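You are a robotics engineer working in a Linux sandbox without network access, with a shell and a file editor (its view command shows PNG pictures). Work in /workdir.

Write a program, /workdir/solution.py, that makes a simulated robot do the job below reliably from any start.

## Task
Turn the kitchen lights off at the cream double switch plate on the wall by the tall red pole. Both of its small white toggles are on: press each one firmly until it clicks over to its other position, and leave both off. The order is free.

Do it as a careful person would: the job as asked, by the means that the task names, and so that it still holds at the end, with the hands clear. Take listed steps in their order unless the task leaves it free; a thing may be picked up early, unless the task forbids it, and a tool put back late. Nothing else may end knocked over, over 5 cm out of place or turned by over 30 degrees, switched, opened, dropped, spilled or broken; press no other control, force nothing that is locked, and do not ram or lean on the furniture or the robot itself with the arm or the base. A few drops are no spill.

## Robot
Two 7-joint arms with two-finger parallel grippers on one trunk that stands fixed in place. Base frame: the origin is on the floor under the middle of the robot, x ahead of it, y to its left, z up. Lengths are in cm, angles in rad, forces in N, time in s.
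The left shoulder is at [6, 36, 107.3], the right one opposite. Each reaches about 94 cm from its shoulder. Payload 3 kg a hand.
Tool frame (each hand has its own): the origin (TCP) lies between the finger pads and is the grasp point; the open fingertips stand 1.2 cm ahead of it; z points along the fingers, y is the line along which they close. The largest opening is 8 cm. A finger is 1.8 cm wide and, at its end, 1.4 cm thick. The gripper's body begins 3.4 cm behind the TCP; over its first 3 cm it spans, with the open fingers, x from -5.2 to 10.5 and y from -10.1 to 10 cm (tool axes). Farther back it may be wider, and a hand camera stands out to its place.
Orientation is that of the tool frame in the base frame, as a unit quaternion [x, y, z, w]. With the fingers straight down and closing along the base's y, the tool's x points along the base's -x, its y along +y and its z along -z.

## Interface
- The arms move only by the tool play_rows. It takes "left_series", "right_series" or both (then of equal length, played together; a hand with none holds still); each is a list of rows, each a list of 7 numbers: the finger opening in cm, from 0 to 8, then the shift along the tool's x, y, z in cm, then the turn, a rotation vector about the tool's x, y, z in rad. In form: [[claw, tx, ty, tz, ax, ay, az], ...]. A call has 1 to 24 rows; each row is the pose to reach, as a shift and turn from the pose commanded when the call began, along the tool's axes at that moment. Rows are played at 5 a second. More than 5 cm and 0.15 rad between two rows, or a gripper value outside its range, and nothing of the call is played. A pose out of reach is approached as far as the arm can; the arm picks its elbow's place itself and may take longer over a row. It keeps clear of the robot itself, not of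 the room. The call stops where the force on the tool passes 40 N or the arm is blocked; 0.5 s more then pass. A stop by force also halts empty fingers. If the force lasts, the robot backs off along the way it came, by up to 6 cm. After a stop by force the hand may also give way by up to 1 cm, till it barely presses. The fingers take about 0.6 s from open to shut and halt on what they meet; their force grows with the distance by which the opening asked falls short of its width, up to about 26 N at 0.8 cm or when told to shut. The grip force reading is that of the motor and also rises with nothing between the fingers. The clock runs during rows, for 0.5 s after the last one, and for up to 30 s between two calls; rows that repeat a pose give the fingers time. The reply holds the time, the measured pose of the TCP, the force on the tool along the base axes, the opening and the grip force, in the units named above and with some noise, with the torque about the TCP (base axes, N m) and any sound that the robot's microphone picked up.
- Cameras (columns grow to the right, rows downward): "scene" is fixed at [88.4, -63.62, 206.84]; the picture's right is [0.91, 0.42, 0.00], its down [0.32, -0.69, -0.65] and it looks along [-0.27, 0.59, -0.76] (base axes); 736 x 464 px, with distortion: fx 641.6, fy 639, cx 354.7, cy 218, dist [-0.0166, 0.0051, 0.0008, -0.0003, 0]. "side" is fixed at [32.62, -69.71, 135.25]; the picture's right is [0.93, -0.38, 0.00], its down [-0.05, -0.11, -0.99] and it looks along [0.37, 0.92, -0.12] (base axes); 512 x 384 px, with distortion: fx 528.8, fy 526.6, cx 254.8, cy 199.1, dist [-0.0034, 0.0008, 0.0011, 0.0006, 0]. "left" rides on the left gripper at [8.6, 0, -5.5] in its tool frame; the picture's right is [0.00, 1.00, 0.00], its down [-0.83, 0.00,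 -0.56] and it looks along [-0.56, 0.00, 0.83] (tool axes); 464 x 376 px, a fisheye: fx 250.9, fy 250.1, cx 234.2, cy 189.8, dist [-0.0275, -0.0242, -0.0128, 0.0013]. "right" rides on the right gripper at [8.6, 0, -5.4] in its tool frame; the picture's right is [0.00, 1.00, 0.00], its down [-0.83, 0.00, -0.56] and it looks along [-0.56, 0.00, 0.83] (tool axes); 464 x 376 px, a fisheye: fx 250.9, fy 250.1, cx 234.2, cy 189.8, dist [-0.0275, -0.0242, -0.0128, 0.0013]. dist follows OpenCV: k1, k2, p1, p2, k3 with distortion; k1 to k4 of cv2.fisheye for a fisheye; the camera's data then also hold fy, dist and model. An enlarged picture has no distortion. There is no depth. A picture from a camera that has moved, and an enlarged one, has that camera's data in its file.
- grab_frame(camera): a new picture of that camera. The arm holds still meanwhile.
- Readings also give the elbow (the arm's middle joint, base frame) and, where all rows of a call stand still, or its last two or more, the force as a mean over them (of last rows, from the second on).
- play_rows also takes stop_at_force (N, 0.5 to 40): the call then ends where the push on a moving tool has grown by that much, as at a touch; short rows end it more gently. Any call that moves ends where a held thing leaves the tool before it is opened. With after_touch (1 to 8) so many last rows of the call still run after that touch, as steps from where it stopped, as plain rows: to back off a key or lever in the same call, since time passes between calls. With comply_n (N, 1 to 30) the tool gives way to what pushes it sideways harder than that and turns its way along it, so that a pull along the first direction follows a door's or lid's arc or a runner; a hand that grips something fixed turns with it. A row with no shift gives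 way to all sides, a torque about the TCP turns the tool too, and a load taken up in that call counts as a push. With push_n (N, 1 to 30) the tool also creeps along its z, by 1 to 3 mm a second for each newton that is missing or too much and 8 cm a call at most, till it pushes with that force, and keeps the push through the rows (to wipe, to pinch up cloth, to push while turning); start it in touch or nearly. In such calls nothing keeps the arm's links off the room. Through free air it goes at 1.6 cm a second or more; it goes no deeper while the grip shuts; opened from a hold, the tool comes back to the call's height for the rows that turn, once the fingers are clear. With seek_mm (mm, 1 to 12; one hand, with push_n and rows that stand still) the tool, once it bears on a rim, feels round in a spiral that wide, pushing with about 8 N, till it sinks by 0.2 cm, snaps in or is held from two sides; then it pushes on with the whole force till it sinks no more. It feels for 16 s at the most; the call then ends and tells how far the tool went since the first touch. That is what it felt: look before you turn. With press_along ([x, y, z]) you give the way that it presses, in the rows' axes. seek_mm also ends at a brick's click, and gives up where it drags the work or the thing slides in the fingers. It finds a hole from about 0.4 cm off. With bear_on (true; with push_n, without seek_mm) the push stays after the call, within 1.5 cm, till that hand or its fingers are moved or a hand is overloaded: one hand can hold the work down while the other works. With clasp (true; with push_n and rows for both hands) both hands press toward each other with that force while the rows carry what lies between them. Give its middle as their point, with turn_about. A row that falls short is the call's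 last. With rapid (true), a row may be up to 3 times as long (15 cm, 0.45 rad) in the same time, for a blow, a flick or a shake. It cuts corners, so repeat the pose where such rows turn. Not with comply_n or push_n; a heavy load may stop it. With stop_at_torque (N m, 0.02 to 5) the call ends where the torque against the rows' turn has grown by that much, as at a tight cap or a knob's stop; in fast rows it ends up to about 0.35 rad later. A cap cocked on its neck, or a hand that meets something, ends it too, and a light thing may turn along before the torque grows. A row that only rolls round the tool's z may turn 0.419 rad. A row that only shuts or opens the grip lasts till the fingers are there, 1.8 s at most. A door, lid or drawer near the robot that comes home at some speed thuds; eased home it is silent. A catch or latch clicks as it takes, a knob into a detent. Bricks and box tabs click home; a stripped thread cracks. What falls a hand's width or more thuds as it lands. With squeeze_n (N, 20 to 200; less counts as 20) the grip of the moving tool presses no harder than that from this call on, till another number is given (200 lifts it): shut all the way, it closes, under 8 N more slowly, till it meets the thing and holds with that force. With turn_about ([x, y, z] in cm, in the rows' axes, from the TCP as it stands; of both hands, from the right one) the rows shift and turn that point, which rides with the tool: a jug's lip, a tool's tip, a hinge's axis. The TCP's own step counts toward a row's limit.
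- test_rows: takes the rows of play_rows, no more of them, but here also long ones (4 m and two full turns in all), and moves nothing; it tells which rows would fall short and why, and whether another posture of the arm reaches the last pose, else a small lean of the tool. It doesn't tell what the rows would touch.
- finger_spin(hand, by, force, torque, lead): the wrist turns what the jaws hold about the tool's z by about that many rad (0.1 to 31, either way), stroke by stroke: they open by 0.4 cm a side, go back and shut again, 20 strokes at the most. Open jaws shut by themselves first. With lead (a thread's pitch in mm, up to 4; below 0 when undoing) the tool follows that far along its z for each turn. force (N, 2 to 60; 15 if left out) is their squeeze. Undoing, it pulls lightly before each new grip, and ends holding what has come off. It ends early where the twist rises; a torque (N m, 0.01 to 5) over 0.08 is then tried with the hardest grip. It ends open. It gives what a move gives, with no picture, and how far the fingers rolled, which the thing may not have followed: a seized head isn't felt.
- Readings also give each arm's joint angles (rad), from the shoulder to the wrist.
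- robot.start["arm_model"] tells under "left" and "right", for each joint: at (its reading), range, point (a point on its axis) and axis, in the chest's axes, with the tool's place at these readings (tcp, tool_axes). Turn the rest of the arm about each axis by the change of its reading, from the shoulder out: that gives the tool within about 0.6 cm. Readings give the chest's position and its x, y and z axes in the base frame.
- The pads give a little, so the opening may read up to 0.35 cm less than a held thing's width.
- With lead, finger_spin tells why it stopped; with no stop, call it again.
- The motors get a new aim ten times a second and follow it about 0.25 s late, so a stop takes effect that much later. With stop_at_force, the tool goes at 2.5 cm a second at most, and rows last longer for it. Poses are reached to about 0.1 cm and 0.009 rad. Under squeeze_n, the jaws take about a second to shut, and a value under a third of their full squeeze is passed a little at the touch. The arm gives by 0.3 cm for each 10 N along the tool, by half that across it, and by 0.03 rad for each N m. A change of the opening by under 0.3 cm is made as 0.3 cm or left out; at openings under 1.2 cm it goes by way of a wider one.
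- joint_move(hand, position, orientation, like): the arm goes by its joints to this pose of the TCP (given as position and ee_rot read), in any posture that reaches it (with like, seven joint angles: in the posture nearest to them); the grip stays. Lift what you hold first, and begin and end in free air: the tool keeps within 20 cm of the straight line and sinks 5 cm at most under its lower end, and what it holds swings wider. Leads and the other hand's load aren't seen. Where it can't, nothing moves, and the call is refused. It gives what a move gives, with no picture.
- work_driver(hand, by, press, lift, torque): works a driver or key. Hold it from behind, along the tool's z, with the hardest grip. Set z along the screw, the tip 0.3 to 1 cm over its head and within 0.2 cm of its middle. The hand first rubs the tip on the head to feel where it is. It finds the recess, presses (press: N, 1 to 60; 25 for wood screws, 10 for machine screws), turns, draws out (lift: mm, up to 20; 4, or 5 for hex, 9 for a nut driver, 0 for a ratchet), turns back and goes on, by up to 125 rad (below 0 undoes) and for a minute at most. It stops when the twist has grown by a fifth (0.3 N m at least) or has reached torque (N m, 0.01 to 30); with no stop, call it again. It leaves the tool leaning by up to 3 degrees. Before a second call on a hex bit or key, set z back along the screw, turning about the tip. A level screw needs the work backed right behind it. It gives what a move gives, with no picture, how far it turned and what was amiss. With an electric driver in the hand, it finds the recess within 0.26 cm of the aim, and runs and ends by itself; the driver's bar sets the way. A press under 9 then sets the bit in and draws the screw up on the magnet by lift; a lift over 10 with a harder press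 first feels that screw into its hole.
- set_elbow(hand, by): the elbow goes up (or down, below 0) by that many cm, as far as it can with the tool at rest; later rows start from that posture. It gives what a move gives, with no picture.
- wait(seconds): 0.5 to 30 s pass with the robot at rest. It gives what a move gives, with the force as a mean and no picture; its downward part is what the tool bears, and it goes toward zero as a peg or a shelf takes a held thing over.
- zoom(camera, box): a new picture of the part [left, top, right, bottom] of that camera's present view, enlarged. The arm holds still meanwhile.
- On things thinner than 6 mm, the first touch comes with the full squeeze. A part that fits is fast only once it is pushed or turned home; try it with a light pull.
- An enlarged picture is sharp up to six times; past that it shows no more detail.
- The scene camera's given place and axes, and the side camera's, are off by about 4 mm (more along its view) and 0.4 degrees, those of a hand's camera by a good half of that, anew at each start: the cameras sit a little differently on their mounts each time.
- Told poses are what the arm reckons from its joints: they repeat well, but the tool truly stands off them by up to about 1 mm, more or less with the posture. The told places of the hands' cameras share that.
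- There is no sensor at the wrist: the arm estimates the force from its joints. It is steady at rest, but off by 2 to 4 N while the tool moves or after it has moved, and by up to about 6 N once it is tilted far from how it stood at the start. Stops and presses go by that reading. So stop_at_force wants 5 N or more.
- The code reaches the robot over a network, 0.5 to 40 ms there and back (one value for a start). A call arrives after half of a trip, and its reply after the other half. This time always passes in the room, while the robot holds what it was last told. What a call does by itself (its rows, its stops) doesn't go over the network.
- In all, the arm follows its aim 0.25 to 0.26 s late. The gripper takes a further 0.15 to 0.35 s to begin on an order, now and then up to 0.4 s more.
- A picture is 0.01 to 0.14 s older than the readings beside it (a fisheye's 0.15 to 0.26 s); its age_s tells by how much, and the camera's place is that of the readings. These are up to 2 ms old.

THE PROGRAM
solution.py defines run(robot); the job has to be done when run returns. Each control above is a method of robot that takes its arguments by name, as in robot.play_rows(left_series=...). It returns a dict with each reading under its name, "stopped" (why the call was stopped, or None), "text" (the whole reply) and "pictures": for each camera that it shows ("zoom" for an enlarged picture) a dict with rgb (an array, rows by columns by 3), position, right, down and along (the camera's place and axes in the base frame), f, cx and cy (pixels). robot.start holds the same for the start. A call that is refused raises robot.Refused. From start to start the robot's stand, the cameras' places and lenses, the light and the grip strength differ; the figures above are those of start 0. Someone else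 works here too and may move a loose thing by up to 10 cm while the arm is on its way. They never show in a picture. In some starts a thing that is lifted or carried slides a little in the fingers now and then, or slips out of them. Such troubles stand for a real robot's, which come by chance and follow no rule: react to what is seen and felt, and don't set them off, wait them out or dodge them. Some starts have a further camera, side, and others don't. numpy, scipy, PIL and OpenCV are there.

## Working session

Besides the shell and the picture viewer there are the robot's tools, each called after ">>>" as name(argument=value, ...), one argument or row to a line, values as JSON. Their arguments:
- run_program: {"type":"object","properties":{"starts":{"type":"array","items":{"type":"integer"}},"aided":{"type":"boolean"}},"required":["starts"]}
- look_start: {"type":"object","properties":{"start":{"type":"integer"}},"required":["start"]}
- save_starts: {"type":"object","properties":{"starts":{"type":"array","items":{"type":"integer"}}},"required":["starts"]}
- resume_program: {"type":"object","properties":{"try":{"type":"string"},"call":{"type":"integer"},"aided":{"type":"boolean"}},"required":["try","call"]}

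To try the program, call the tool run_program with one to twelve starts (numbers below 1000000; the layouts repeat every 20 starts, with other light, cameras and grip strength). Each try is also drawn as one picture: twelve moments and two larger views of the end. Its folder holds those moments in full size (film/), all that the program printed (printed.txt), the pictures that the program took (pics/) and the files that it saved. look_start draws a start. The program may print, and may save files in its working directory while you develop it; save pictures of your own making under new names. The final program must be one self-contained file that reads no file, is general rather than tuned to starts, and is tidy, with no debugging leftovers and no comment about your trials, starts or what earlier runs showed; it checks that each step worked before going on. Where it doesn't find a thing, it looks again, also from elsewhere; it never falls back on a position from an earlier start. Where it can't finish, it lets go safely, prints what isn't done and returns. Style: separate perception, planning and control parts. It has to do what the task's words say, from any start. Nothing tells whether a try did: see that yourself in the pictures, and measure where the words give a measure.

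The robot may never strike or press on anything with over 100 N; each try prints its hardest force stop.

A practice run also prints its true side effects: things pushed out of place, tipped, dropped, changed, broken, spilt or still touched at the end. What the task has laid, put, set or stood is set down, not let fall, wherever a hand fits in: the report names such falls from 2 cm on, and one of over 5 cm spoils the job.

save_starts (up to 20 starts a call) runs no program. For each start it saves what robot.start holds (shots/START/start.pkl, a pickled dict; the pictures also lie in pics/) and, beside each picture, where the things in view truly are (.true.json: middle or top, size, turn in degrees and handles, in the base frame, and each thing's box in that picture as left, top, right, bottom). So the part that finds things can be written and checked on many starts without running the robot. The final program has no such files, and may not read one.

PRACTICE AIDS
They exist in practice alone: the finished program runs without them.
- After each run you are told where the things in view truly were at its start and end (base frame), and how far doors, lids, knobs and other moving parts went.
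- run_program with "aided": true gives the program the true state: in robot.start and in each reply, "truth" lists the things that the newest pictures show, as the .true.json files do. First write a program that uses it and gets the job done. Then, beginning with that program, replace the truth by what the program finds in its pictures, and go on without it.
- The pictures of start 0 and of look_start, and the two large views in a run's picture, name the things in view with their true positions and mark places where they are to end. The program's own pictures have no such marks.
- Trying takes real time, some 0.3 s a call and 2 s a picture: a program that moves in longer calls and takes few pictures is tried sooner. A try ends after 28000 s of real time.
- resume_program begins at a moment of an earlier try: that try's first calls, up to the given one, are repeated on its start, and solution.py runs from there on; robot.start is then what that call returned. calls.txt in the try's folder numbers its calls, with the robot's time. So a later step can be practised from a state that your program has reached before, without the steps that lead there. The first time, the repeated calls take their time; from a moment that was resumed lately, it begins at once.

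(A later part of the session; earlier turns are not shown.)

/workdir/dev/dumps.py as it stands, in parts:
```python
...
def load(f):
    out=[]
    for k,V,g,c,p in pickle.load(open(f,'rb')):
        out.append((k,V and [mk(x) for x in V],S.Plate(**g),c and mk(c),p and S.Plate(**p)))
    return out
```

View /workdir/dev/v.png

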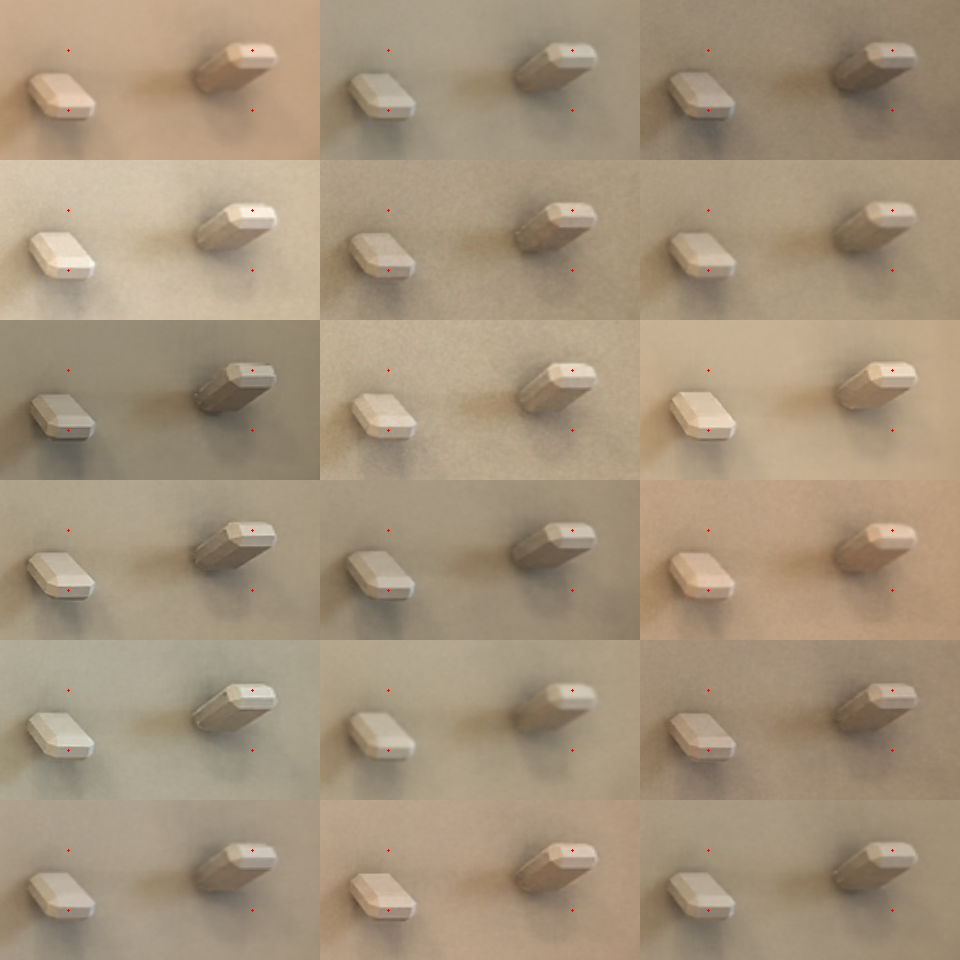

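```bash
cd /workdir && cp solution.py dev/solution_v1.py && cat > solution.py <<'E'
"""Turn the lights off at the double switch plate beside the red pole.

The pole is found by its colour, and a hand's camera searches the wall round it for the
plate, which is then measured by its outline. For each toggle the shut fingers feel for
the plate's face, stand off it a little and press the toggle over till it clicks; a
picture then confirms it. Lengths are in cm, angles in rad, forces in N.
"""
import itertools
from dataclasses import dataclass

import cv2
import numpy as np
from scipy import ndimage
from scipy.optimize import least_squares
from scipy.spatial.transform import Rotation

UP = np.array([0.0, 0.0, 1.0])

# A two-gang toggle plate.
PLATE_HALF = np.array([5.68, 5.58])     # half width, half height
TOGGLE_PITCH = 4.6
TOGGLES = {"left": -TOGGLE_PITCH / 2, "right": TOGGLE_PITCH / 2}
TIP_RISE, TIP_OUT = 0.75, 1.6           # a toggle's tip, from its pivot in the plate's face
USUAL_HEIGHT = 115.0                    # where the search for a wall switch begins

# The gripper, from its TCP.
FINGERTIP = 1.2                         # ahead
FINGER = 1.4                            # across, with the jaws shut
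BODY_SIDE = 5.2                         # on the side without the camera

# Half the width of an enlarged picture, on the wall.
SEARCH_SPAN = 18.0
CLOSE_SPAN = 8.5

PRESS_GAPS = (0.65, 0.45, 0.8)          # fingertips off the face, attempt by attempt
TOUCH_FORCE = 7.0
PRESS_FORCE = 32.0


class Failure(Exception):
    """A step did not work, and the job can't go on."""


def unit(vectors):
    return vectors / np.linalg.norm(vectors, axis=-1, keepdims=True)


def heading(vector):
    return np.arctan2(vector[1], vector[0])


# ---------------------------------------------------------------- perception

class View:
    """A picture together with the camera that took it."""

    def __init__(self, picture):
        self.rgb = np.asarray(picture["rgb"])
        self.shade = np.log(self.rgb.mean(axis=2, dtype=np.float32) + 8)
        self.origin = np.asarray(picture["position"], float)
        self.axes = np.array([picture[k] for k in ("right", "down", "along")], float)
        self.matrix = np.array([[picture["f"], 0, picture["cx"]],
                                [0, picture.get("fy", picture["f"]), picture["cy"]],
                                [0, 0, 1]], float)
        self.dist = np.asarray(picture.get("dist", np.zeros(5)), float)
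        self.lens = cv2.fisheye if picture.get("model") == "fisheye" else cv2

    def rays(self, pixels):
        """Unit directions, in the base frame, through these pixels."""
        pixels = np.array(pixels, float).reshape(-1, 1, 2)
        flat = self.lens.undistortPoints(pixels, self.matrix, self.dist).reshape(-1, 2)
        return unit(np.c_[flat, np.ones(len(flat))] @ self.axes)

    def pixels(self, points):
        """Where these points of the base frame lie in the picture."""
        local = (np.reshape(points, (-1, 1, 3)) - self.origin) @ self.axes.T
        zero = np.zeros(3)
        found = self.lens.projectPoints(local, zero, zero, self.matrix, self.dist)[0]
        return found.reshape(*np.shape(points)[:-1], 2)

    def sample(self, image, points):
        """Values, at these points, of an image as large as the picture."""
        u, v = np.moveaxis(self.pixels(points), -1, 0)
        return ndimage.map_coordinates(image, (v, u), order=1, mode="nearest")

    def box_round(self, points):
        """The part of the picture that holds these points; None if that is next to nothing."""
        pixels, size = self.pixels(points), self.rgb.shape[1::-1]
        low, high = np.clip([pixels.min(axis=0), pixels.max(axis=0)], 0, size).astype(int)
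        if np.min((points - self.origin) @ self.axes[2]) <= 0 or np.min(high - low) < 20:
            return None
        return [*low.tolist(), *high.tolist()]


@dataclass
class Plate:
    """An upright plane: the middle of its face, and the heading that looks straight at it."""
    centre: np.ndarray
    yaw: float

    @property
    def axes(self):
        """Rows: to the right along the wall, up, and out of the wall."""
        c, s = np.cos(self.yaw), np.sin(self.yaw)
        return np.array([[s, -c, 0], UP, [-c, -s, 0]])

    def at(self, right, up, out):
        return self.centre + np.stack(np.broadcast_arrays(right, up, out), axis=-1) @ self.axes

    def local(self, points):
        return (points - self.centre) @ self.axes.T

    def hit(self, origin, rays):
        """Where rays meet the plane of the face, as (right, up)."""
        origin, rays = self.local(origin), rays @ self.axes.T
        return origin[:2] - rays[:, :2] * origin[2] / rays[:, 2:]


def meet(origins, rays):
    """The point nearest to some lines."""
    across = [np.eye(len(ray)) - np.outer(ray, ray) for ray in rays]
    pulls = sum(a @ origin for a, origin in zip(across, origins))
    return np.linalg.lstsq(sum(across), pulls, rcond=None)[0]


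def pole_bearing(view):
    """The level direction to the tallest red, slim, upright thing in view, or None."""
    red, green, blue = view.rgb.astype(float).transpose(2, 0, 1)
    labels = ndimage.label((red > 2.3 * np.maximum(green, blue)) & (red > 45))[0]
    tallest, bearing = 0.15, None
    for label in np.nonzero(np.bincount(labels.ravel())[1:] > 60)[0] + 1:
        rays = view.rays(np.argwhere(labels == label)[:, ::-1])
        level = unit(np.median(unit(rays[:, :2]), axis=0))
        height = np.ptp(np.arcsin(rays[:, 2]))
        width = 3.5 * np.std(rays[:, :2] @ [-level[1], level[0]])
        if height > max(tallest, 3 * width):
            tallest, bearing = height, level
    return bearing


def find_pole(views):
    """The pole's (x, y), where the bearings of most cameras cross, or None."""
    sights = [(view.origin[:2], pole_bearing(view)) for view in views]
    sights = [sight for sight in sights if sight[1] is not None]
    best = []
    for pair in itertools.combinations(sights, 2):
        if abs(pair[0][1] @ pair[1][1]) < np.cos(0.25):
            point = meet(*zip(*pair))
            agreeing = [(o, b) for o, b in sights if np.linalg.norm(unit(point - o) - b) < 0.04]
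            best = max(best, agreeing, key=len)
    return meet(*zip(*best)) if len(best) >= 2 else None


def lone_spots(view, most=12):
    """Small marks that stand alone on an even ground, as pairs of a ray and a strength."""
    gx, gy = (ndimage.gaussian_filter(view.shade, 1.0, order=o) for o in ((0, 1), (1, 0)))
    xx, xy, yy = (ndimage.gaussian_filter(p, 4.0) for p in (gx * gx, gx * gy, gy * gy))
    corner = np.sqrt(np.maximum((xx + yy) / 2 - np.hypot((xx - yy) / 2, xy), 0))
    v, u = np.nonzero((corner == ndimage.maximum_filter(corner, 15)) & (corner > 0.008))
    smooth = np.pad(ndimage.gaussian_filter(view.shade, 1.5), 18, mode="edge")
    turn = np.linspace(0, 2 * np.pi, 24, endpoint=False)
    du, dv = np.round([18 + 18 * np.cos(turn), 18 + 18 * np.sin(turn)]).astype(int)
    uneven = smooth[v[:, None] + dv, u[:, None] + du].std(axis=1)
    strength = corner[v, u] / (uneven + 0.03) * (uneven < 0.15)
    return [(view.rays([u[i], v[i]])[0], strength[i])
            for i in np.argsort(-strength)[:most] if strength[i] > 0]


def guess_plates(view, pole):
    """Plates near the pole whose toggles may be a pair of spots, the likeliest first."""
    guesses = []
    for (a, first), (b, second) in itertools.combinations(lone_spots(view), 2):
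        if a[2] * b[2] < 0.01:
            continue
        # Two toggles are level with each other and a known way apart: that gives the range.
        a, b = a / abs(a[2]), b / abs(b[2])
        sight = (a + b) / 2 * TOGGLE_PITCH / np.linalg.norm(a - b)
        inward = unit(np.cross(UP, a - b))
        inward *= np.sign(inward @ sight)
        centre = view.origin + sight + TIP_OUT / 2 * inward
        if inward @ unit(sight) > 0.5 and np.linalg.norm(centre[:2] - pole) < 45:
            guesses.append((min(first, second), Plate(centre, heading(inward))))
    return [plate for _, plate in sorted(guesses, key=lambda guess: -guess[0])]


def trace_side(view, plate, outward, reach):
    """Rays to two points of the sharpest straight edge near a side, and how clear it is."""
    run = np.linspace(0, 1, 41)
    offsets = np.arange(-reach - 1, reach + 1, 0.05)
    strip = ((PLATE_HALF @ np.abs(outward) + offsets)[:, None, None] * outward
             + 1.4 * (run[:, None] - 0.5) * PLATE_HALF * outward[::-1])
    points = plate.at(strip[..., 0], strip[..., 1], 0)
    shade = view.sample(ndimage.gaussian_filter(view.shade, 1.0), points)
    drop = -ndimage.gaussian_filter1d(shade, 1.0, axis=0, order=1)
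    drop -= ndimage.gaussian_filter1d(drop, 5.0, axis=0)
    near = np.nonzero(np.abs(offsets) <= reach)[0]
    first, last = (grid.ravel() for grid in np.meshgrid(near, near))
    rows = np.round(first[:, None] + (last - first)[:, None] * run).astype(int)
    lines = drop[rows, np.arange(len(run))]
    best = np.abs(lines.mean(axis=1)).argmax()
    clearness = abs(lines[best].mean()) / (lines[best].std() + 0.002)
    return unit(points[[first[best], last[best]], [0, -1]] - view.origin), clearness


def outline_misfit(plate, origin, edges):
    """How far the traced edges lie outside this plate's sides."""
    return np.concatenate([plate.hit(origin, rays) @ side - PLATE_HALF @ np.abs(side)
                           for side, rays, _ in edges])


def fit_plate(view, guess):
    """The plate, with four sides and two toggles, that the view shows near a guess, or None."""
    def cost(x, edges):
        return np.r_[outline_misfit(Plate(x[:3], x[3]), view.origin, edges),
                     0.02 * (x[:3] - guess.centre), 0.3 * (x[3] - guess.yaw)]

    sides = np.array([[1, 0], [0, 1], [-1, 0], [0, -1]])
    plate = guess
    for reach in (1.8, 1.0, 0.4):
        edges = [(side, *trace_side(view, plate, side, reach)) for side in sides]
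        x = least_squares(cost, np.r_[plate.centre, plate.yaw], args=(edges,),
                          loss="soft_l1", f_scale=0.1).x
        plate = Plate(x[:3], x[3])
    clearness = min(edge[2] for edge in edges)
    misfit = np.abs(outline_misfit(plate, view.origin, edges)).max()
    standout = min(max(tip_standout(view, plate, across)) for across in TOGGLES.values())
    return plate if clearness > 0.8 and misfit < 0.3 and standout > 2.0 else None


def tip_standout(view, plate, across):
    """How much sharper than the bare face it is where a toggle's tip would be: (up, down)."""
    detail = np.abs(ndimage.gaussian_laplace(view.shade, 2.0))
    right, up = np.meshgrid(np.linspace(-0.5, 0.5, 21), np.linspace(-0.3, 0.3, 13))
    bare = np.median([view.sample(detail, plate.at(6 * right, 2 * up + z, 0)) for z in (-4, 4)])
    tips = (plate.at(across + right, up + z, TIP_OUT) for z in (TIP_RISE, -TIP_RISE))
    return [view.sample(detail, tip).mean() / (bare + 1e-4) for tip in tips]


def toggle_lean(view, plate, across):
    """1 for a toggle that points up, -1 for one that points down, 0 if that isn't clear."""
    up, down = tip_standout(view, plate, across)
    return int(up > 1.8 * down) - int(down > 1.8 * up)


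# ------------------------------------------------------------------ planning

def choose_hand(pole):
    return "right" if pole[1] < 0 else "left"


def gazing_axes(yaw):
    """Fingers slanted down so far that the hand's camera looks almost level, this way."""
    return Rotation.from_euler("yz", [np.pi / 2 + 0.75, yaw]).as_matrix()


def survey_poses(position, pole):
    """Poses drawn back from the present one whose camera faces the pole."""
    for back, aside, rise in ((4, 0, 6), (8, 14, 12), (12, 4, -4)):
        place = position + [-back, np.sign(position[1]) * aside, rise]
        yield place, gazing_axes(heading(pole - place[:2]))


def survey_patches(origin, pole):
    """Overlapping patches round the pole that face the camera, the likeliest first."""
    middle = Plate(np.r_[pole, USUAL_HEIGHT], heading(pole - origin[:2]))
    grid = itertools.product(SEARCH_SPAN * np.arange(-2, 3), repeat=2)
    for right, up in sorted(grid, key=lambda cell: np.hypot(cell[0], 1.5 * cell[1])):
        yield Plate(middle.at(right, up, 0), middle.yaw)


def working_axes(plate, pole):
    """Fingers square to the wall, one over the other, and the camera away from the pole."""
    beside = plate.local(np.r_[pole, plate.centre[2]])[0]
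    if abs(beside) < TOGGLE_PITCH / 2 + BODY_SIDE + 3:
        raise Failure("the pole leaves the hand no room at the plate")
    x, z = -np.sign(beside) * plate.axes[0], -plate.axes[2]
    return np.c_[x, np.cross(z, x), z]


def far_place(plate):
    """A place well clear of the wall that has the plate in view."""
    return plate.at(0, 7, 20)


def near_place(plate):
    """A place level with the toggles, from where their lean is plain to see."""
    return plate.at(0, 0, 11)


def ready_place(plate, across, lean, gap):
    """Fingertips this far off the face, just beside a toggle on the side that it leans to."""
    return plate.at(across, lean * (FINGER + TIP_RISE + 1.15), FINGERTIP + gap)


# ------------------------------------------------------------------- control

class Arm:
    """One arm, which moves with its fingers shut, and its camera."""

    def __init__(self, robot, hand):
        self.robot, self.hand, self.reply = robot, hand, robot.start

    @property
    def position(self):
        return np.array(self.reply[self.hand + "_position"], float)

    @property
    def axes(self):
        return Rotation.from_quat(self.reply[self.hand + "_ee_rot"]).as_matrix()

    @property
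    def force(self):
        return np.array(self.reply[self.hand + "_contact_force"], float)

    def shift(self, way, step=2.0, turn=(0, 0, 0), **stops):
        """Go straight from the commanded pose; gives the reason of a stop, or None."""
        whole = np.r_[way @ self.axes, turn]
        wanted = max(np.linalg.norm(way) / step, np.linalg.norm(turn) / 0.08)
        count = int(np.clip(np.ceil(wanted), 1, 24))
        rows = [[0.0, *(whole * k / count).tolist()] for k in range(1, count + 1)]
        self.reply = self.robot.play_rows(**{self.hand + "_series": rows}, **stops)
        return self.reply["stopped"]

    def move_toward(self, position, axes, step=2.0):
        """Go toward a pose through free air; tells whether the tool got there."""
        for _ in range(3):
            turn = Rotation.from_matrix(self.axes.T @ axes).as_rotvec()
            stopped = self.shift(position - self.position, step, turn)
            if stopped:
                raise Failure(f"the {self.hand} arm was stopped on its way: {stopped}")
            turned = Rotation.from_matrix(self.axes.T @ axes).magnitude()
            if np.linalg.norm(position - self.position) < 0.3 and turned < 0.03:
                return True
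        return False

    def move_to(self, position, axes, step=2.0):
        if not self.move_toward(position, axes, step):
            raise Failure(f"the {self.hand} arm does not reach {np.round(position, 1)}")

    def look(self):
        """A picture from the hand's camera, once the arm has settled."""
        self.reply = self.robot.wait(seconds=0.5)
        return View(self.robot.grab_frame(camera=self.hand)["pictures"][self.hand])

    def zoom(self, view, plate, span):
        """The present view enlarged round a plate's middle; None if that is out of view."""
        box = view.box_round(plate.at([-span, -span, span, span], [-span, span, -span, span], 0))
        return box and View(self.robot.zoom(camera=self.hand, box=box)["pictures"]["zoom"])


def feel_face(arm, plate):
    """Creep to the plate till the fingertips touch; gives how far out its face truly lies."""
    for _ in range(4):
        stopped = arm.shift(-1.0 * plate.axes[2], step=0.05, stop_at_force=TOUCH_FORCE)
        out = plate.local(arm.position)[2] - FINGERTIP
        if stopped and out < 1.0:
            return out
        if out < -1.2:
            break
    raise Failure("the plate's face is not felt where it was seen")


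def press_over(arm, way):
    """Press along a unit vector in small steps till it clicks; tells whether it did."""
    resting = arm.force
    for length in [1.2] + [0.15] * 12:
        stopped = arm.shift(length * way, step=0.1)
        if "click" in str(arm.reply.get("heard")):
            return True
        if stopped or (resting - arm.force) @ way > PRESS_FORCE:
            break
    return False


def back_off(arm, plate, distance):
    """Draw the hand straight out from the wall till it is at least this far off."""
    arm.shift(max(0, distance - plate.local(arm.position)[2]) * plate.axes[2], step=1.0)


def flip(arm, plate, axes, across, lean, gap):
    """Press one toggle over with the fingertips this far off the face; tells if it clicked."""
    arm.move_to(ready_place(plate, across, lean, 3.0), axes)
    arm.move_to(ready_place(plate, across, lean, 1.3), axes, step=0.5)
    face = feel_face(arm, plate)
    arm.move_to(ready_place(plate, across, lean, face + gap), axes, step=0.3)
    clicked = press_over(arm, -lean * UP)
    back_off(arm, plate, 5)
    return clicked


# ------------------------------------------------------------------- the job

def locate_pole(robot, arms):
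    """The pole's (x, y); where the first pictures don't give it, both hands look about."""
    views = [View(picture) for picture in robot.start["pictures"].values()]
    yaws = [0.0, -0.5, 0.5]
    while (pole := find_pole(views)) is None:
        if not yaws:
            raise Failure("the red pole was not found")
        axes = gazing_axes(yaws.pop(0))
        for arm in arms.values():
            arm.move_toward(arm.position + [-3, 0, 0], axes)
            views.append(arm.look())
    return pole


def locate_plate(arm, pole):
    """Search the wall round the pole, patch by patch and from place after place."""
    for pose in survey_poses(arm.position, pole):
        arm.move_toward(*pose)
        wide = arm.look()
        for patch in survey_patches(wide.origin, pole):
            part = arm.zoom(wide, patch, SEARCH_SPAN)
            for guess in guess_plates(part, pole)[:2] if part else []:
                close = arm.zoom(wide, guess, CLOSE_SPAN)
                if close and (plate := fit_plate(close, guess)):
                    return plate
    raise Failure("the switch plate was not found")


def sightings(arm, plate, place, axes):
    """The plate as measured anew, with the view of it: from a place, then from beside it."""
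    for aside, out in ((0, 0), (2, 2), (-1, 4)):
        arm.move_to(place + aside * axes[:, 0] - out * axes[:, 2], axes)
        close = arm.zoom(arm.look(), plate, CLOSE_SPAN)
        if close and (seen := fit_plate(close, plate)):
            yield seen, close
    raise Failure("the plate and its toggles can't be made out from near by")


def read_toggles(arm, plate, axes):
    """The plate as measured from near by, and the way that each of its toggles leans."""
    for seen, close in sightings(arm, plate, near_place(plate), axes):
        leans = {name: toggle_lean(close, seen, across) for name, across in TOGGLES.items()}
        if all(leans.values()):
            return seen, leans


def turn_off(arm, plate, pole, still_on):
    """Press each toggle to its other position; names leave still_on as that is seen done."""
    plate, _ = next(sightings(arm, plate, far_place(plate), working_axes(plate, pole)))
    axes = working_axes(plate, pole)
    plate, on = read_toggles(arm, plate, axes)
    for name, across in TOGGLES.items():
        for gap in PRESS_GAPS:
            if name in still_on:
                clicked = flip(arm, plate, axes, across, on[name], gap)
                _, leans = read_toggles(arm, plate, axes)
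                still_on[:] = [other for other in TOGGLES if leans[other] == on[other]]
                print(f"The {name} toggle {'clicked' if clicked else 'did not click'} "
                      f"and is seen {'on' if name in still_on else 'off'}.")
    arm.move_to(far_place(plate), axes)


def run(robot):
    arms = {hand: Arm(robot, hand) for hand in ("left", "right")}
    still_on, plate = list(TOGGLES), None
    try:
        pole = locate_pole(robot, arms)
        arm = arms[choose_hand(pole)]
        plate = locate_plate(arm, pole)
        turn_off(arm, plate, pole, still_on)
    except (Failure, robot.Refused) as reason:
        print(f"Stopped: {reason}.")
        if plate:
            back_off(arm, plate, 15)
    for name in still_on:
        print(f"Not done: the {name} toggle is not seen off.")
    if not still_on:
        print("Done: both toggles are off.")
E
python --version; awk 'length>100' solution.py; cat runs/006_start22/pics/008_zoom.json; python - <<'E'
import sys,json; sys.path.insert(0,'/workdir')
from solution import *
from PIL import Image
np.set_printoptions(precision=2,suppress=True)
for n in ('008','013','016','021'):
    p=json.load(open(f'/workdir/runs/006_start22/pics/{n}_zoom.json')); p['rgb']=np.array(Image.open(f'/workdir/runs/006_start22/pics/{n}_zoom.png').convert('RGB'))
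    try:
        v=View(p); print(n,[round(float(s),2) for _,s in lone_spots(v)],guess_plates(v,np.array([92.4,-16]))[:2])
    except Exception as e: print(repr(e))
E
```

```text
Python 3.13.15
{"position": [31.66, -23.79, 137.32], "right": [-0.3621, 0.9322, -0.0001], "down": [0.4453, 0.1731, 0.8785], "along": [0.819, 0.318, -0.4778], "f": 696.1, "cx": 104.4, "cy": 392.2, "age_s": 0.21}008 [0.99, 0.73, 0.36, 0.24, 0.11, 0.11, 0.06, 0.05] [Plate(centre=array([ 84.41,   0.93, 110.19]), yaw=np.float64(0.7997987243251052)), Plate(centre=array([ 57.62, -12.98, 123.37]), yaw=np.float64(-0.34778183433064436))]
013 [0.28, 0.26, 0.24, 0.23, 0.23, 0.22, 0.21, 0.21, 0.19, 0.17, 0.17, 0.17] [Plate(centre=array([ 86.55,   0.78, 109.53]), yaw=np.float64(0.7629534476523658)), Plate(centre=array([ 75.54,  -5.86, 113.86]), yaw=np.float64(0.8181862882731024))]
016 [0.68, 0.64, 0.34, 0.34, 0.32, 0.29, 0.06] [Plate(centre=array([ 85.05,   1.05, 109.75]), yaw=np.float64(0.8243274642950336)), Plate(centre=array([ 73.22,  -7.41, 114.82]), yaw=np.float64(0.8520360388910683))]
021 [0.3, 0.27, 0.24, 0.23, 0.22, 0.19, 0.18, 0.18, 0.08, 0.06, 0.06, 0.05] [Plate(centre=array([ 86.37,   0.75, 109.48]), yaw=np.float64(0.8068454554108261)), Plate(centre=array([ 99.75,   8.27, 101.9 ]), yaw=np.float64(0.9019660192809968))]
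```

>>> run_program(
  starts=[5000,5101,5202,5303,5404,5505,5606,5707,5808,5909,6010,6111],
)

```text
start 5000: the program ran to its end; ended at 63 s after 48 calls; force stops 0; side effects: none; picture: runs/007_start5000/film.png
truly, at the start (base frame, cm): front kitchen light switch middle [77.3, 2.7, 109.4], turned to 25.0 degrees (shut -25.0, open 25.0); back kitchen light switch middle [80.5, -0.5, 109.4], turned to 25.0 degrees (shut -25.0, open 25.0)
truly, at the end (base frame, cm): front kitchen light switch middle [77.3, 2.7, 108.6], turned to -24.9 degrees (shut -25.0, open 25.0); back kitchen light switch middle [80.5, -0.5, 108.6], turned to -25.0 degrees (shut -25.0, open 25.0); line laser middle [75.0, -26.2, 91.8], turned to 0.0 degrees (shut -80.0, open 60.0); laser bracket middle [84.1, -17.2, 90.1], slid to -0.0 (shut -20.0, open 79.0); bracket clamp knob middle [87.3, -20.8, 90.5], turned to -0.0 degrees (shut 0.0, open 120.0)
truly, parts that move: front kitchen light switch turns from -25 (shut) to 25 (open) degrees: 25 at the start, -24.9 to 25 on the way, -24.9 at the end; back kitchen light switch turns from -25 (shut) to 25 (open) degrees: 25 at the start, -25 to 25 on the way, -25 at the end; laser switch turns from -25 (shut) to 25 (open) degrees: -25 at the start, -25 to -25 on the way, -25 at the end; line laser turns from -80 (shut) to 60 (open) degrees: 0 at the start, 0 to 0 on the way, 0 at the end; laser bracket slides from -200 (shut) to 790 (open) mm: -0 at the start, -0 to -0 on the way, -0 at the end; bracket clamp knob turns from 0 (shut) to 120 (open) degrees: -0 at the start, -0 to -0 on the way, -0 at the end
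The left toggle clicked and is seen off.
The right toggle clicked and is seen off.
Done: both toggles are off.

start 5101: the program ran to its end; ended at 61 s after 49 calls; force stops 0; side effects: none; picture: runs/007_start5101/film.png
truly, at the start (base frame, cm): front kitchen light switch middle [77.3, 9.8, 109.4], turned to 25.0 degrees (shut -25.0, open 25.0); back kitchen light switch middle [80.5, 6.5, 109.4], turned to 25.0 degrees (shut -25.0, open 25.0); line laser middle [75.0, -19.2, 91.8], turned to 0.0 degrees (shut -80.0, open 60.0)
truly, at the end (base frame, cm): front kitchen light switch middle [77.3, 9.8, 108.6], turned to -25.0 degrees (shut -25.0, open 25.0); back kitchen light switch middle [80.5, 6.5, 108.6], turned to -25.0 degrees (shut -25.0, open 25.0); line laser middle [75.0, -19.2, 91.8], turned to 0.0 degrees (shut -80.0, open 60.0); laser bracket middle [84.1, -10.1, 90.1], slid to -0.0 (shut -20.0, open 79.0); bracket clamp knob middle [87.3, -13.8, 90.5], turned to -0.0 degrees (shut 0.0, open 120.0)
truly, parts that move: front kitchen light switch turns from -25 (shut) to 25 (open) degrees: 25 at the start, -25 to 25 on the way, -25 at the end; back kitchen light switch turns from -25 (shut) to 25 (open) degrees: 25 at the start, -25 to 25 on the way, -25 at the end; line laser turns from -80 (shut) to 60 (open) degrees: 0 at the start, 0 to 0 on the way, 0 at the end; laser bracket slides from -200 (shut) to 790 (open) mm: -0 at the start, -0 to -0 on the way, -0 at the end; bracket clamp knob turns from 0 (shut) to 120 (open) degrees: -0 at the start, -0 to -0 on the way, -0 at the end
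The left toggle clicked and is seen off.
The right toggle clicked and is seen off.
Done: both toggles are off.

start 5202: the program ran to its end; ended at 32 s after 23 calls; force stops 0; side effects: none; picture: runs/007_start5202/film.png
truly, at the start (base frame, cm): front kitchen light switch middle [84.3, 2.7, 109.4], turned to 25.0 degrees (shut -25.0, open 25.0); back kitchen light switch middle [87.6, -0.5, 109.4], turned to 25.0 degrees (shut -25.0, open 25.0)
truly, at the end (base frame, cm): front kitchen light switch middle [84.3, 2.7, 109.4], turned to 25.0 degrees (shut -25.0, open 25.0); back kitchen light switch middle [87.6, -0.5, 109.4], turned to 25.0 degrees (shut -25.0, open 25.0); laser switch middle [82.6, -25.8, 97.2], turned to -25.0 degrees (shut -25.0, open 25.0); line laser middle [82.1, -26.2, 91.8], turned to 0.0 degrees (shut -80.0, open 60.0); laser bracket middle [91.1, -17.2, 90.1], slid to -0.0 (shut -20.0, open 79.0); bracket clamp knob middle [94.3, -20.8, 90.5], turned to -0.0 degrees (shut 0.0, open 120.0)
truly, parts that move: front kitchen light switch turns from -25 (shut) to 25 (open) degrees: 25 at the start, 25 to 25 on the way, 25 at the end; back kitchen light switch turns from -25 (shut) to 25 (open) degrees: 25 at the start, 25 to 25 on the way, 25 at the end; laser switch turns from -25 (shut) to 25 (open) degrees: -25 at the start, -25 to -25 on the way, -25 at the end; line laser turns from -80 (shut) to 60 (open) degrees: 0 at the start, 0 to 0 on the way, 0 at the end; laser bracket slides from -200 (shut) to 790 (open) mm: -0 at the start, -0 to -0 on the way, -0 at the end; bracket clamp knob turns from 0 (shut) to 120 (open) degrees: -0 at the start, -0 to -0 on the way, -0 at the end
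Stopped: the plate's face is not felt where it was seen.
Not done: the left toggle is not seen off.
Not done: the right toggle is not seen off.

start 5303: the program ran to its end; ended at 27 s after 20 calls; force stops 0; side effects: none; picture: runs/007_start5303/film.png
truly, at the start (base frame, cm): front kitchen light switch middle [80.8, 6.3, 109.4], turned to 25.0 degrees (shut -25.0, open 25.0); back kitchen light switch middle [84.1, 3.0, 109.4], turned to 25.0 degrees (shut -25.0, open 25.0)
truly, at the end (base frame, cm): front kitchen light switch middle [80.8, 6.3, 109.4], turned to 25.0 degrees (shut -25.0, open 25.0); back kitchen light switch middle [84.1, 3.0, 109.4], turned to 25.0 degrees (shut -25.0, open 25.0); laser switch middle [79.0, -22.2, 97.2], turned to -25.0 degrees (shut -25.0, open 25.0); line laser middle [78.6, -22.7, 91.8], turned to 0.0 degrees (shut -80.0, open 60.0); laser bracket middle [87.6, -13.7, 90.1], slid to -0.0 (shut -20.0, open 79.0); bracket clamp knob middle [90.8, -17.3, 90.5], turned to -0.0 degrees (shut 0.0, open 120.0)
truly, parts that move: front kitchen light switch turns from -25 (shut) to 25 (open) degrees: 25 at the start, 25 to 25 on the way, 25 at the end; back kitchen light switch turns from -25 (shut) to 25 (open) degrees: 25 at the start, 25 to 25 on the way, 25 at the end; laser switch turns from -25 (shut) to 25 (open) degrees: -25 at the start, -25 to -25 on the way, -25 at the end; line laser turns from -80 (shut) to 60 (open) degrees: 0 at the start, 0 to 0 on the way, 0 at the end; laser bracket slides from -200 (shut) to 790 (open) mm: -0 at the start, -0 to -0 on the way, -0 at the end; bracket clamp knob turns from 0 (shut) to 120 (open) degrees: -0 at the start, -0 to -0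 on the way, -0 at the end
Stopped: the plate's face is not felt where it was seen.
Not done: the left toggle is not seen off.
Not done: the right toggle is not seen off.

start 5404: the program ran to its end; ended at 59 s after 48 calls; force stops 0; side effects: none; picture: runs/007_start5404/film.png
truly, at the start (base frame, cm): front kitchen light switch middle [77.3, 2.7, 109.4], turned to 25.0 degrees (shut -25.0, open 25.0); back kitchen light switch middle [80.5, -0.5, 109.4], turned to 25.0 degrees (shut -25.0, open 25.0)
truly, at the end (base frame, cm): front kitchen light switch middle [77.3, 2.7, 108.6], turned to -25.0 degrees (shut -25.0, open 25.0); back kitchen light switch middle [80.5, -0.5, 108.6], turned to -25.0 degrees (shut -25.0, open 25.0); line laser middle [75.0, -26.2, 91.8], turned to 0.0 degrees (shut -80.0, open 60.0); laser bracket middle [84.1, -17.2, 90.1], slid to -0.0 (shut -20.0, open 79.0); bracket clamp knob middle [87.3, -20.8, 90.5], turned to -0.0 degrees (shut 0.0, open 120.0)
truly, parts that move: front kitchen light switch turns from -25 (shut) to 25 (open) degrees: 25 at the start, -25 to 25 on the way, -25 at the end; back kitchen light switch turns from -25 (shut) to 25 (open) degrees: 25 at the start, -25 to 25 on the way, -25 at the end; line laser turns from -80 (shut) to 60 (open) degrees: 0 at the start, 0 to 0 on the way, 0 at the end; laser bracket slides from -200 (shut) to 790 (open) mm: -0 at the start, -0 to -0 on the way, -0 at the end; bracket clamp knob turns from 0 (shut) to 120 (open) degrees: -0 at the start, -0 to -0 on the way, -0 at the end
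The left toggle clicked and is seen off.
The right toggle clicked and is seen off.
Done: both toggles are off.

start 5505: the program ran to its end; ended at 63 s after 48 calls; force stops 0; side effects: none; picture: runs/007_start5505/film.png
truly, at the start (base frame, cm): front kitchen light switch middle [77.3, 9.8, 109.4], turned to 25.0 degrees (shut -25.0, open 25.0); back kitchen light switch middle [80.5, 6.5, 109.4], turned to 25.0 degrees (shut -25.0, open 25.0); laser switch middle [75.5, -18.7, 97.2], turned to -25.0 degrees (shut -25.0, open 25.0)
truly, at the end (base frame, cm): front kitchen light switch middle [77.3, 9.8, 108.6], turned to -25.0 degrees (shut -25.0, open 25.0); back kitchen light switch middle [80.5, 6.5, 108.6], turned to -25.0 degrees (shut -25.0, open 25.0); laser switch middle [75.5, -18.7, 97.2], turned to -25.0 degrees (shut -25.0, open 25.0); line laser middle [75.0, -19.2, 91.8], turned to 0.0 degrees (shut -80.0, open 60.0); laser bracket middle [84.1, -10.1, 90.1], slid to -0.0 (shut -20.0, open 79.0); bracket clamp knob middle [87.3, -13.8, 90.5], turned to -0.0 degrees (shut 0.0, open 120.0)
truly, parts that move: front kitchen light switch turns from -25 (shut) to 25 (open) degrees: 25 at the start, -25 to 25 on the way, -25 at the end; back kitchen light switch turns from -25 (shut) to 25 (open) degrees: 25 at the start, -25 to 25 on the way, -25 at the end; laser switch turns from -25 (shut) to 25 (open) degrees: -25 at the start, -25 to -25 on the way, -25 at the end; line laser turns from -80 (shut) to 60 (open) degrees: 0 at the start, 0 to 0 on the way, 0 at the end; laser bracket slides from -200 (shut) to 790 (open) mm: -0 at the start, -0 to -0 on the way, -0 at the end; bracket clamp knob turns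 from 0 (shut) to 120 (open) degrees: -0 at the start, -0 to -0 on the way, -0 at the end
The left toggle clicked and is seen off.
The right toggle clicked and is seen off.
Done: both toggles are off.

start 5606: the program ran to its end; ended at 53 s after 43 calls; force stops 0; side effects: none; picture: runs/007_start5606/film.png
truly, at the start (base frame, cm): front kitchen light switch middle [84.3, 2.7, 109.4], turned to 25.0 degrees (shut -25.0, open 25.0); back kitchen light switch middle [87.6, -0.5, 109.4], turned to 25.0 degrees (shut -25.0, open 25.0)
truly, at the end (base frame, cm): front kitchen light switch middle [84.3, 2.7, 108.6], turned to -25.0 degrees (shut -25.0, open 25.0); back kitchen light switch middle [87.6, -0.5, 108.6], turned to -24.9 degrees (shut -25.0, open 25.0); laser switch middle [82.6, -25.8, 97.2], turned to -25.0 degrees (shut -25.0, open 25.0); line laser middle [82.1, -26.2, 91.8], turned to 0.0 degrees (shut -80.0, open 60.0); laser bracket middle [91.1, -17.2, 90.1], slid to -0.0 (shut -20.0, open 79.0); bracket clamp knob middle [94.3, -20.8, 90.5], turned to -0.0 degrees (shut 0.0, open 120.0)
truly, parts that move: front kitchen light switch turns from -25 (shut) to 25 (open) degrees: 25 at the start, -25 to 25 on the way, -25 at the end; back kitchen light switch turns from -25 (shut) to 25 (open) degrees: 25 at the start, -24.9 to 25 on the way, -24.9 at the end; laser switch turns from -25 (shut) to 25 (open) degrees: -25 at the start, -25 to -25 on the way, -25 at the end; line laser turns from -80 (shut) to 60 (open) degrees: 0 at the start, 0 to 0 on the way, 0 at the end; laser bracket slides from -200 (shut) to 790 (open) mm: -0 at the start, -0 to -0 on the way, -0 at the end; bracket clamp knob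 turns from 0 (shut) to 120 (open) degrees: -0 at the start, -0 to -0 on the way, -0 at the end
The left toggle clicked and is seen off.
The right toggle clicked and is seen off.
Done: both toggles are off.

start 5707: the program ran to its end; ended at 63 s after 53 calls; force stops 0; side effects: none; picture: runs/007_start5707/film.png
truly, at the start (base frame, cm): front kitchen light switch middle [80.8, 6.3, 109.4], turned to 25.0 degrees (shut -25.0, open 25.0); back kitchen light switch middle [84.1, 3.0, 109.4], turned to 25.0 degrees (shut -25.0, open 25.0)
truly, at the end (base frame, cm): front kitchen light switch middle [80.8, 6.3, 108.6], turned to -25.0 degrees (shut -25.0, open 25.0); back kitchen light switch middle [84.1, 3.0, 108.6], turned to -25.0 degrees (shut -25.0, open 25.0); laser switch middle [79.0, -22.2, 97.2], turned to -25.0 degrees (shut -25.0, open 25.0); line laser middle [78.6, -22.7, 91.8], turned to 0.0 degrees (shut -80.0, open 60.0); laser bracket middle [87.6, -13.7, 90.1], slid to -0.0 (shut -20.0, open 79.0); bracket clamp knob middle [90.8, -17.3, 90.5], turned to -0.0 degrees (shut 0.0, open 120.0)
truly, parts that move: front kitchen light switch turns from -25 (shut) to 25 (open) degrees: 25 at the start, -25 to 25 on the way, -25 at the end; back kitchen light switch turns from -25 (shut) to 25 (open) degrees: 25 at the start, -25 to 25 on the way, -25 at the end; laser switch turns from -25 (shut) to 25 (open) degrees: -25 at the start, -25 to -25 on the way, -25 at the end; line laser turns from -80 (shut) to 60 (open) degrees: 0 at the start, 0 to 0 on the way, 0 at the end; laser bracket slides from -200 (shut) to 790 (open) mm: -0 at the start, -0 to -0 on the way, -0 at the end; bracket clamp knob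 turns from 0 (shut) to 120 (open) degrees: -0 at the start, -0 to -0 on the way, -0 at the end
The left toggle clicked and is seen off.
The right toggle clicked and is seen off.
Done: both toggles are off.

start 5808: the program ran to its end; ended at 59 s after 46 calls; force stops 0; side effects: none; picture: runs/007_start5808/film.png
truly, at the start (base frame, cm): front kitchen light switch middle [77.3, 2.7, 109.4], turned to 25.0 degrees (shut -25.0, open 25.0); back kitchen light switch middle [80.5, -0.5, 109.4], turned to 25.0 degrees (shut -25.0, open 25.0); laser switch middle [75.5, -25.8, 97.2], turned to -25.0 degrees (shut -25.0, open 25.0)
truly, at the end (base frame, cm): front kitchen light switch middle [77.3, 2.7, 108.6], turned to -24.9 degrees (shut -25.0, open 25.0); back kitchen light switch middle [80.5, -0.5, 108.6], turned to -25.0 degrees (shut -25.0, open 25.0); laser switch middle [75.5, -25.8, 97.2], turned to -25.0 degrees (shut -25.0, open 25.0); line laser middle [75.0, -26.2, 91.8], turned to 0.0 degrees (shut -80.0, open 60.0); laser bracket middle [84.1, -17.2, 90.1], slid to -0.0 (shut -20.0, open 79.0); bracket clamp knob middle [87.3, -20.8, 90.5], turned to -0.0 degrees (shut 0.0, open 120.0)
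truly, parts that move: front kitchen light switch turns from -25 (shut) to 25 (open) degrees: 25 at the start, -24.9 to 25 on the way, -24.9 at the end; back kitchen light switch turns from -25 (shut) to 25 (open) degrees: 25 at the start, -25 to 25 on the way, -25 at the end; laser switch turns from -25 (shut) to 25 (open) degrees: -25 at the start, -25 to -25 on the way, -25 at the end; line laser turns from -80 (shut) to 60 (open) degrees: 0 at the start, 0 to 0 on the way, 0 at the end; laser bracket slides from -200 (shut) to 790 (open) mm: -0 at the start, -0 to -0 on the way, -0 at the end; bracket clamp knob turns from 0 (shut) to 120 (open) degrees: -0 at the start, -0 to -0 on the way, -0 at the end
The left toggle clicked and is seen off.
The right toggle clicked and is seen off.
Done: both toggles are off.

start 5909: the program ran to its end; ended at 61 s after 49 calls; force stops 0; side effects: none; picture: runs/007_start5909/film.png
truly, at the start (base frame, cm): front kitchen light switch middle [77.3, 9.8, 109.4], turned to 25.0 degrees (shut -25.0, open 25.0); back kitchen light switch middle [80.5, 6.5, 109.4], turned to 25.0 degrees (shut -25.0, open 25.0); laser switch middle [75.5, -18.7, 97.2], turned to -25.0 degrees (shut -25.0, open 25.0)
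truly, at the end (base frame, cm): front kitchen light switch middle [77.3, 9.8, 108.6], turned to -25.0 degrees (shut -25.0, open 25.0); back kitchen light switch middle [80.5, 6.5, 108.6], turned to -25.0 degrees (shut -25.0, open 25.0); laser switch middle [75.5, -18.7, 97.2], turned to -25.0 degrees (shut -25.0, open 25.0); line laser middle [75.0, -19.2, 91.8], turned to 0.0 degrees (shut -80.0, open 60.0); laser bracket middle [84.1, -10.1, 90.1], slid to -0.0 (shut -20.0, open 79.0); bracket clamp knob middle [87.3, -13.8, 90.5], turned to -0.0 degrees (shut 0.0, open 120.0)
truly, parts that move: front kitchen light switch turns from -25 (shut) to 25 (open) degrees: 25 at the start, -25 to 25 on the way, -25 at the end; back kitchen light switch turns from -25 (shut) to 25 (open) degrees: 25 at the start, -25 to 25 on the way, -25 at the end; laser switch turns from -25 (shut) to 25 (open) degrees: -25 at the start, -25 to -25 on the way, -25 at the end; line laser turns from -80 (shut) to 60 (open) degrees: 0 at the start, 0 to 0 on the way, 0 at the end; laser bracket slides from -200 (shut) to 790 (open) mm: -0 at the start, -0 to -0 on the way, -0 at the end; bracket clamp knob turns from 0 (shut) to 120 (open) degrees: -0 at the start, -0 to -0 on the way, -0 at the end
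The left toggle clicked and is seen off.
The right toggle clicked and is seen off.
Done: both toggles are off.

start 6010: the program ran to its end; ended at 60 s after 47 calls; force stops 0; side effects: none; picture: runs/007_start6010/film.png
truly, at the start (base frame, cm): front kitchen light switch middle [84.3, 2.7, 109.4], turned to 25.0 degrees (shut -25.0, open 25.0); back kitchen light switch middle [87.6, -0.5, 109.4], turned to 25.0 degrees (shut -25.0, open 25.0)
truly, at the end (base frame, cm): front kitchen light switch middle [84.3, 2.7, 108.6], turned to -25.0 degrees (shut -25.0, open 25.0); back kitchen light switch middle [87.6, -0.5, 108.6], turned to -25.0 degrees (shut -25.0, open 25.0); laser switch middle [82.6, -25.8, 97.2], turned to -25.0 degrees (shut -25.0, open 25.0); line laser middle [82.1, -26.2, 91.8], turned to 0.0 degrees (shut -80.0, open 60.0); laser bracket middle [91.1, -17.2, 90.1], slid to -0.0 (shut -20.0, open 79.0); bracket clamp knob middle [94.3, -20.8, 90.5], turned to -0.0 degrees (shut 0.0, open 120.0)
truly, parts that move: front kitchen light switch turns from -25 (shut) to 25 (open) degrees: 25 at the start, -25 to 25 on the way, -25 at the end; back kitchen light switch turns from -25 (shut) to 25 (open) degrees: 25 at the start, -25 to 25 on the way, -25 at the end; laser switch turns from -25 (shut) to 25 (open) degrees: -25 at the start, -25 to -25 on the way, -25 at the end; line laser turns from -80 (shut) to 60 (open) degrees: 0 at the start, 0 to 0 on the way, 0 at the end; laser bracket slides from -200 (shut) to 790 (open) mm: -0 at the start, -0 to -0 on the way, -0 at the end; bracket clamp knob turns from 0 (shut) to 120 (open) degrees: -0 at the start, -0 to -0 on the way, -0 at the end
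The left toggle clicked and is seen off.
The right toggle clicked and is seen off.
Done: both toggles are off.

start 6111: the program ran to its end; ended at 29 s after 20 calls; force stops 0; side effects: none; picture: runs/007_start6111/film.png
truly, at the start (base frame, cm): front kitchen light switch middle [80.8, 6.3, 109.4], turned to 25.0 degrees (shut -25.0, open 25.0); back kitchen light switch middle [84.1, 3.0, 109.4], turned to 25.0 degrees (shut -25.0, open 25.0)
truly, at the end (base frame, cm): front kitchen light switch middle [80.8, 6.3, 109.4], turned to 25.0 degrees (shut -25.0, open 25.0); back kitchen light switch middle [84.1, 3.0, 109.4], turned to 25.0 degrees (shut -25.0, open 25.0); line laser middle [78.6, -22.7, 91.8], turned to 0.0 degrees (shut -80.0, open 60.0); laser bracket middle [87.6, -13.7, 90.1], slid to -0.0 (shut -20.0, open 79.0); bracket clamp knob middle [90.8, -17.3, 90.5], turned to -0.0 degrees (shut 0.0, open 120.0)
truly, parts that move: front kitchen light switch turns from -25 (shut) to 25 (open) degrees: 25 at the start, 25 to 25 on the way, 25 at the end; back kitchen light switch turns from -25 (shut) to 25 (open) degrees: 25 at the start, 25 to 25 on the way, 25 at the end; line laser turns from -80 (shut) to 60 (open) degrees: 0 at the start, 0 to 0 on the way, 0 at the end; laser bracket slides from -200 (shut) to 790 (open) mm: -0 at the start, -0 to -0 on the way, -0 at the end; bracket clamp knob turns from 0 (shut) to 120 (open) degrees: -0 at the start, -0 to -0 on the way, -0 at the end
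Stopped: the plate's face is not felt where it was seen.
Not done: the left toggle is not seen off.
Not done: the right toggle is not seen off.
```

```bash
cd /workdir && for s in 5202 5303 6111 5606; do echo == $s; cut -c1-200 runs/007_start$s/calls.txt | head -28; ls runs/007_start$s runs/007_start$s/pics | tr '\n' ' '; done
```

```text
== 5202
1 2.8 s play_rows
2 3.8 s wait
3 3.8 s grab_frame
4 3.8 s zoom
5 3.9 s zoom
6 3.9 s zoom
7 4.0 s zoom
8 4.1 s zoom
9 8.8 s play_rows
10 9.8 s wait
11 9.8 s grab_frame
12 9.8 s zoom
13 12.4 s play_rows
14 13.4 s wait
15 13.4 s grab_frame
16 13.4 s zoom
17 15.6 s play_rows
18 17.0 s play_rows
19 22.3 s play_rows
20 24.2 s play_rows
21 26.2 s play_rows
22 28.1 s play_rows
23 31.6 s play_rows
runs/007_start5202: calls.txt film film.png pics printed.txt solution.py  runs/007_start5202/pics: 000_left.json 000_left.png 000_right.json 000_right.png 000_scene.json 000_scene.png 000_side.json 000_side.png 003_right.json 003_right.png 004_zoom.json 004_zoom.png 005_zoom.json 005_zoom.png 006_zoom.json 006_zoom.png 007_zoom.json 007_zoom.png 008_zoom.json 008_zoom.png 012_right.json 012_right.png 013_zoom.json 013_zoom.png 016_right.json 016_right.png 017_zoom.json 017_zoom.png == 5303
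1 2.8 s play_rows
2 3.8 s wait
3 3.9 s grab_frame
4 3.9 s zoom
5 3.9 s zoom
6 8.6 s play_rows
7 9.6 s wait
8 9.6 s grab_frame
9 9.6 s zoom
10 11.6 s play_rows
11 12.7 s wait
12 12.7 s grab_frame
13 12.7 s zoom
14 14.3 s play_rows
15 15.8 s play_rows
16 17.1 s play_rows
17 19.5 s play_rows
18 21.8 s play_rows
19 23.9 s play_rows
20 27.3 s play_rows
runs/007_start5303: calls.txt film film.png pics printed.txt solution.py  runs/007_start5303/pics: 000_left.json 000_left.png 000_right.json 000_right.png 000_scene.json 000_scene.png 000_side.json 000_side.png 003_right.json 003_right.png 004_zoom.json 004_zoom.png 005_zoom.json 005_zoom.png 009_right.json 009_right.png 010_zoom.json 010_zoom.png 013_right.json 013_right.png 014_zoom.json 014_zoom.png == 6111
1 2.8 s play_rows
2 3.8 s wait
3 3.8 s grab_frame
4 3.8 s zoom
5 3.8 s zoom
6 8.6 s play_rows
7 9.7 s wait
8 9.7 s grab_frame
9 9.7 s zoom
10 11.5 s play_rows
11 12.5 s wait
12 12.5 s grab_frame
13 12.5 s zoom
14 14.8 s play_rows
15 16.3 s play_rows
16 18.4 s play_rows
17 20.8 s play_rows
18 23.3 s play_rows
19 25.6 s play_rows
20 29.0 s play_rows
runs/007_start6111: calls.txt film film.png pics printed.txt solution.py  runs/007_start6111/pics: 000_left.json 000_left.png 000_right.json 000_right.png 000_scene.json 000_scene.png 000_side.json 000_side.png 003_right.json 003_right.png 004_zoom.json 004_zoom.png 005_zoom.json 005_zoom.png 009_right.json 009_right.png 010_zoom.json 010_zoom.png 013_right.json 013_right.png 014_zoom.json 014_zoom.png == 5606
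1 2.8 s play_rows
2 3.8 s wait
3 3.8 s grab_frame
4 3.9 s zoom
5 3.9 s zoom
6 8.6 s play_rows
7 9.6 s wait
8 9.6 s grab_frame
9 9.7 s zoom
10 11.6 s play_rows
11 12.7 s wait
12 12.7 s grab_frame
13 12.7 s zoom
14 14.3 s play_rows
15 15.6 s play_rows
16 20.5 s play_rows
17 21.6 s play_rows
18 24.5 s play_rows
19 25.5 s play_rows
20 26.4 s play_rows
21 27.3 s play_rows
22 28.2 s play_rows
23 29.2 s play_rows
24 30.3 s play_rows
25 31.6 s play_rows
26 32.6 s wait
27 32.7 s grab_frame
28 32.7 s zoom
runs/007_start5606: calls.txt film film.png pics printed.txt solution.py  runs/007_start5606/pics: 000_left.json 000_left.png 000_right.json 000_right.png 000_scene.json 000_scene.png 000_side.json 000_side.png 003_right.json 003_right.png 004_zoom.json 004_zoom.png 005_zoom.json 005_zoom.png 009_right.json 009_right.png 010_zoom.json 010_zoom.png 013_right.json 013_right.png 014_zoom.json 014_zoom.png 032_right.json 032_right.png 033_zoom.json 033_zoom.png 049_right.json 049_right.png 050_zoom.json 050_zoom.png 
```

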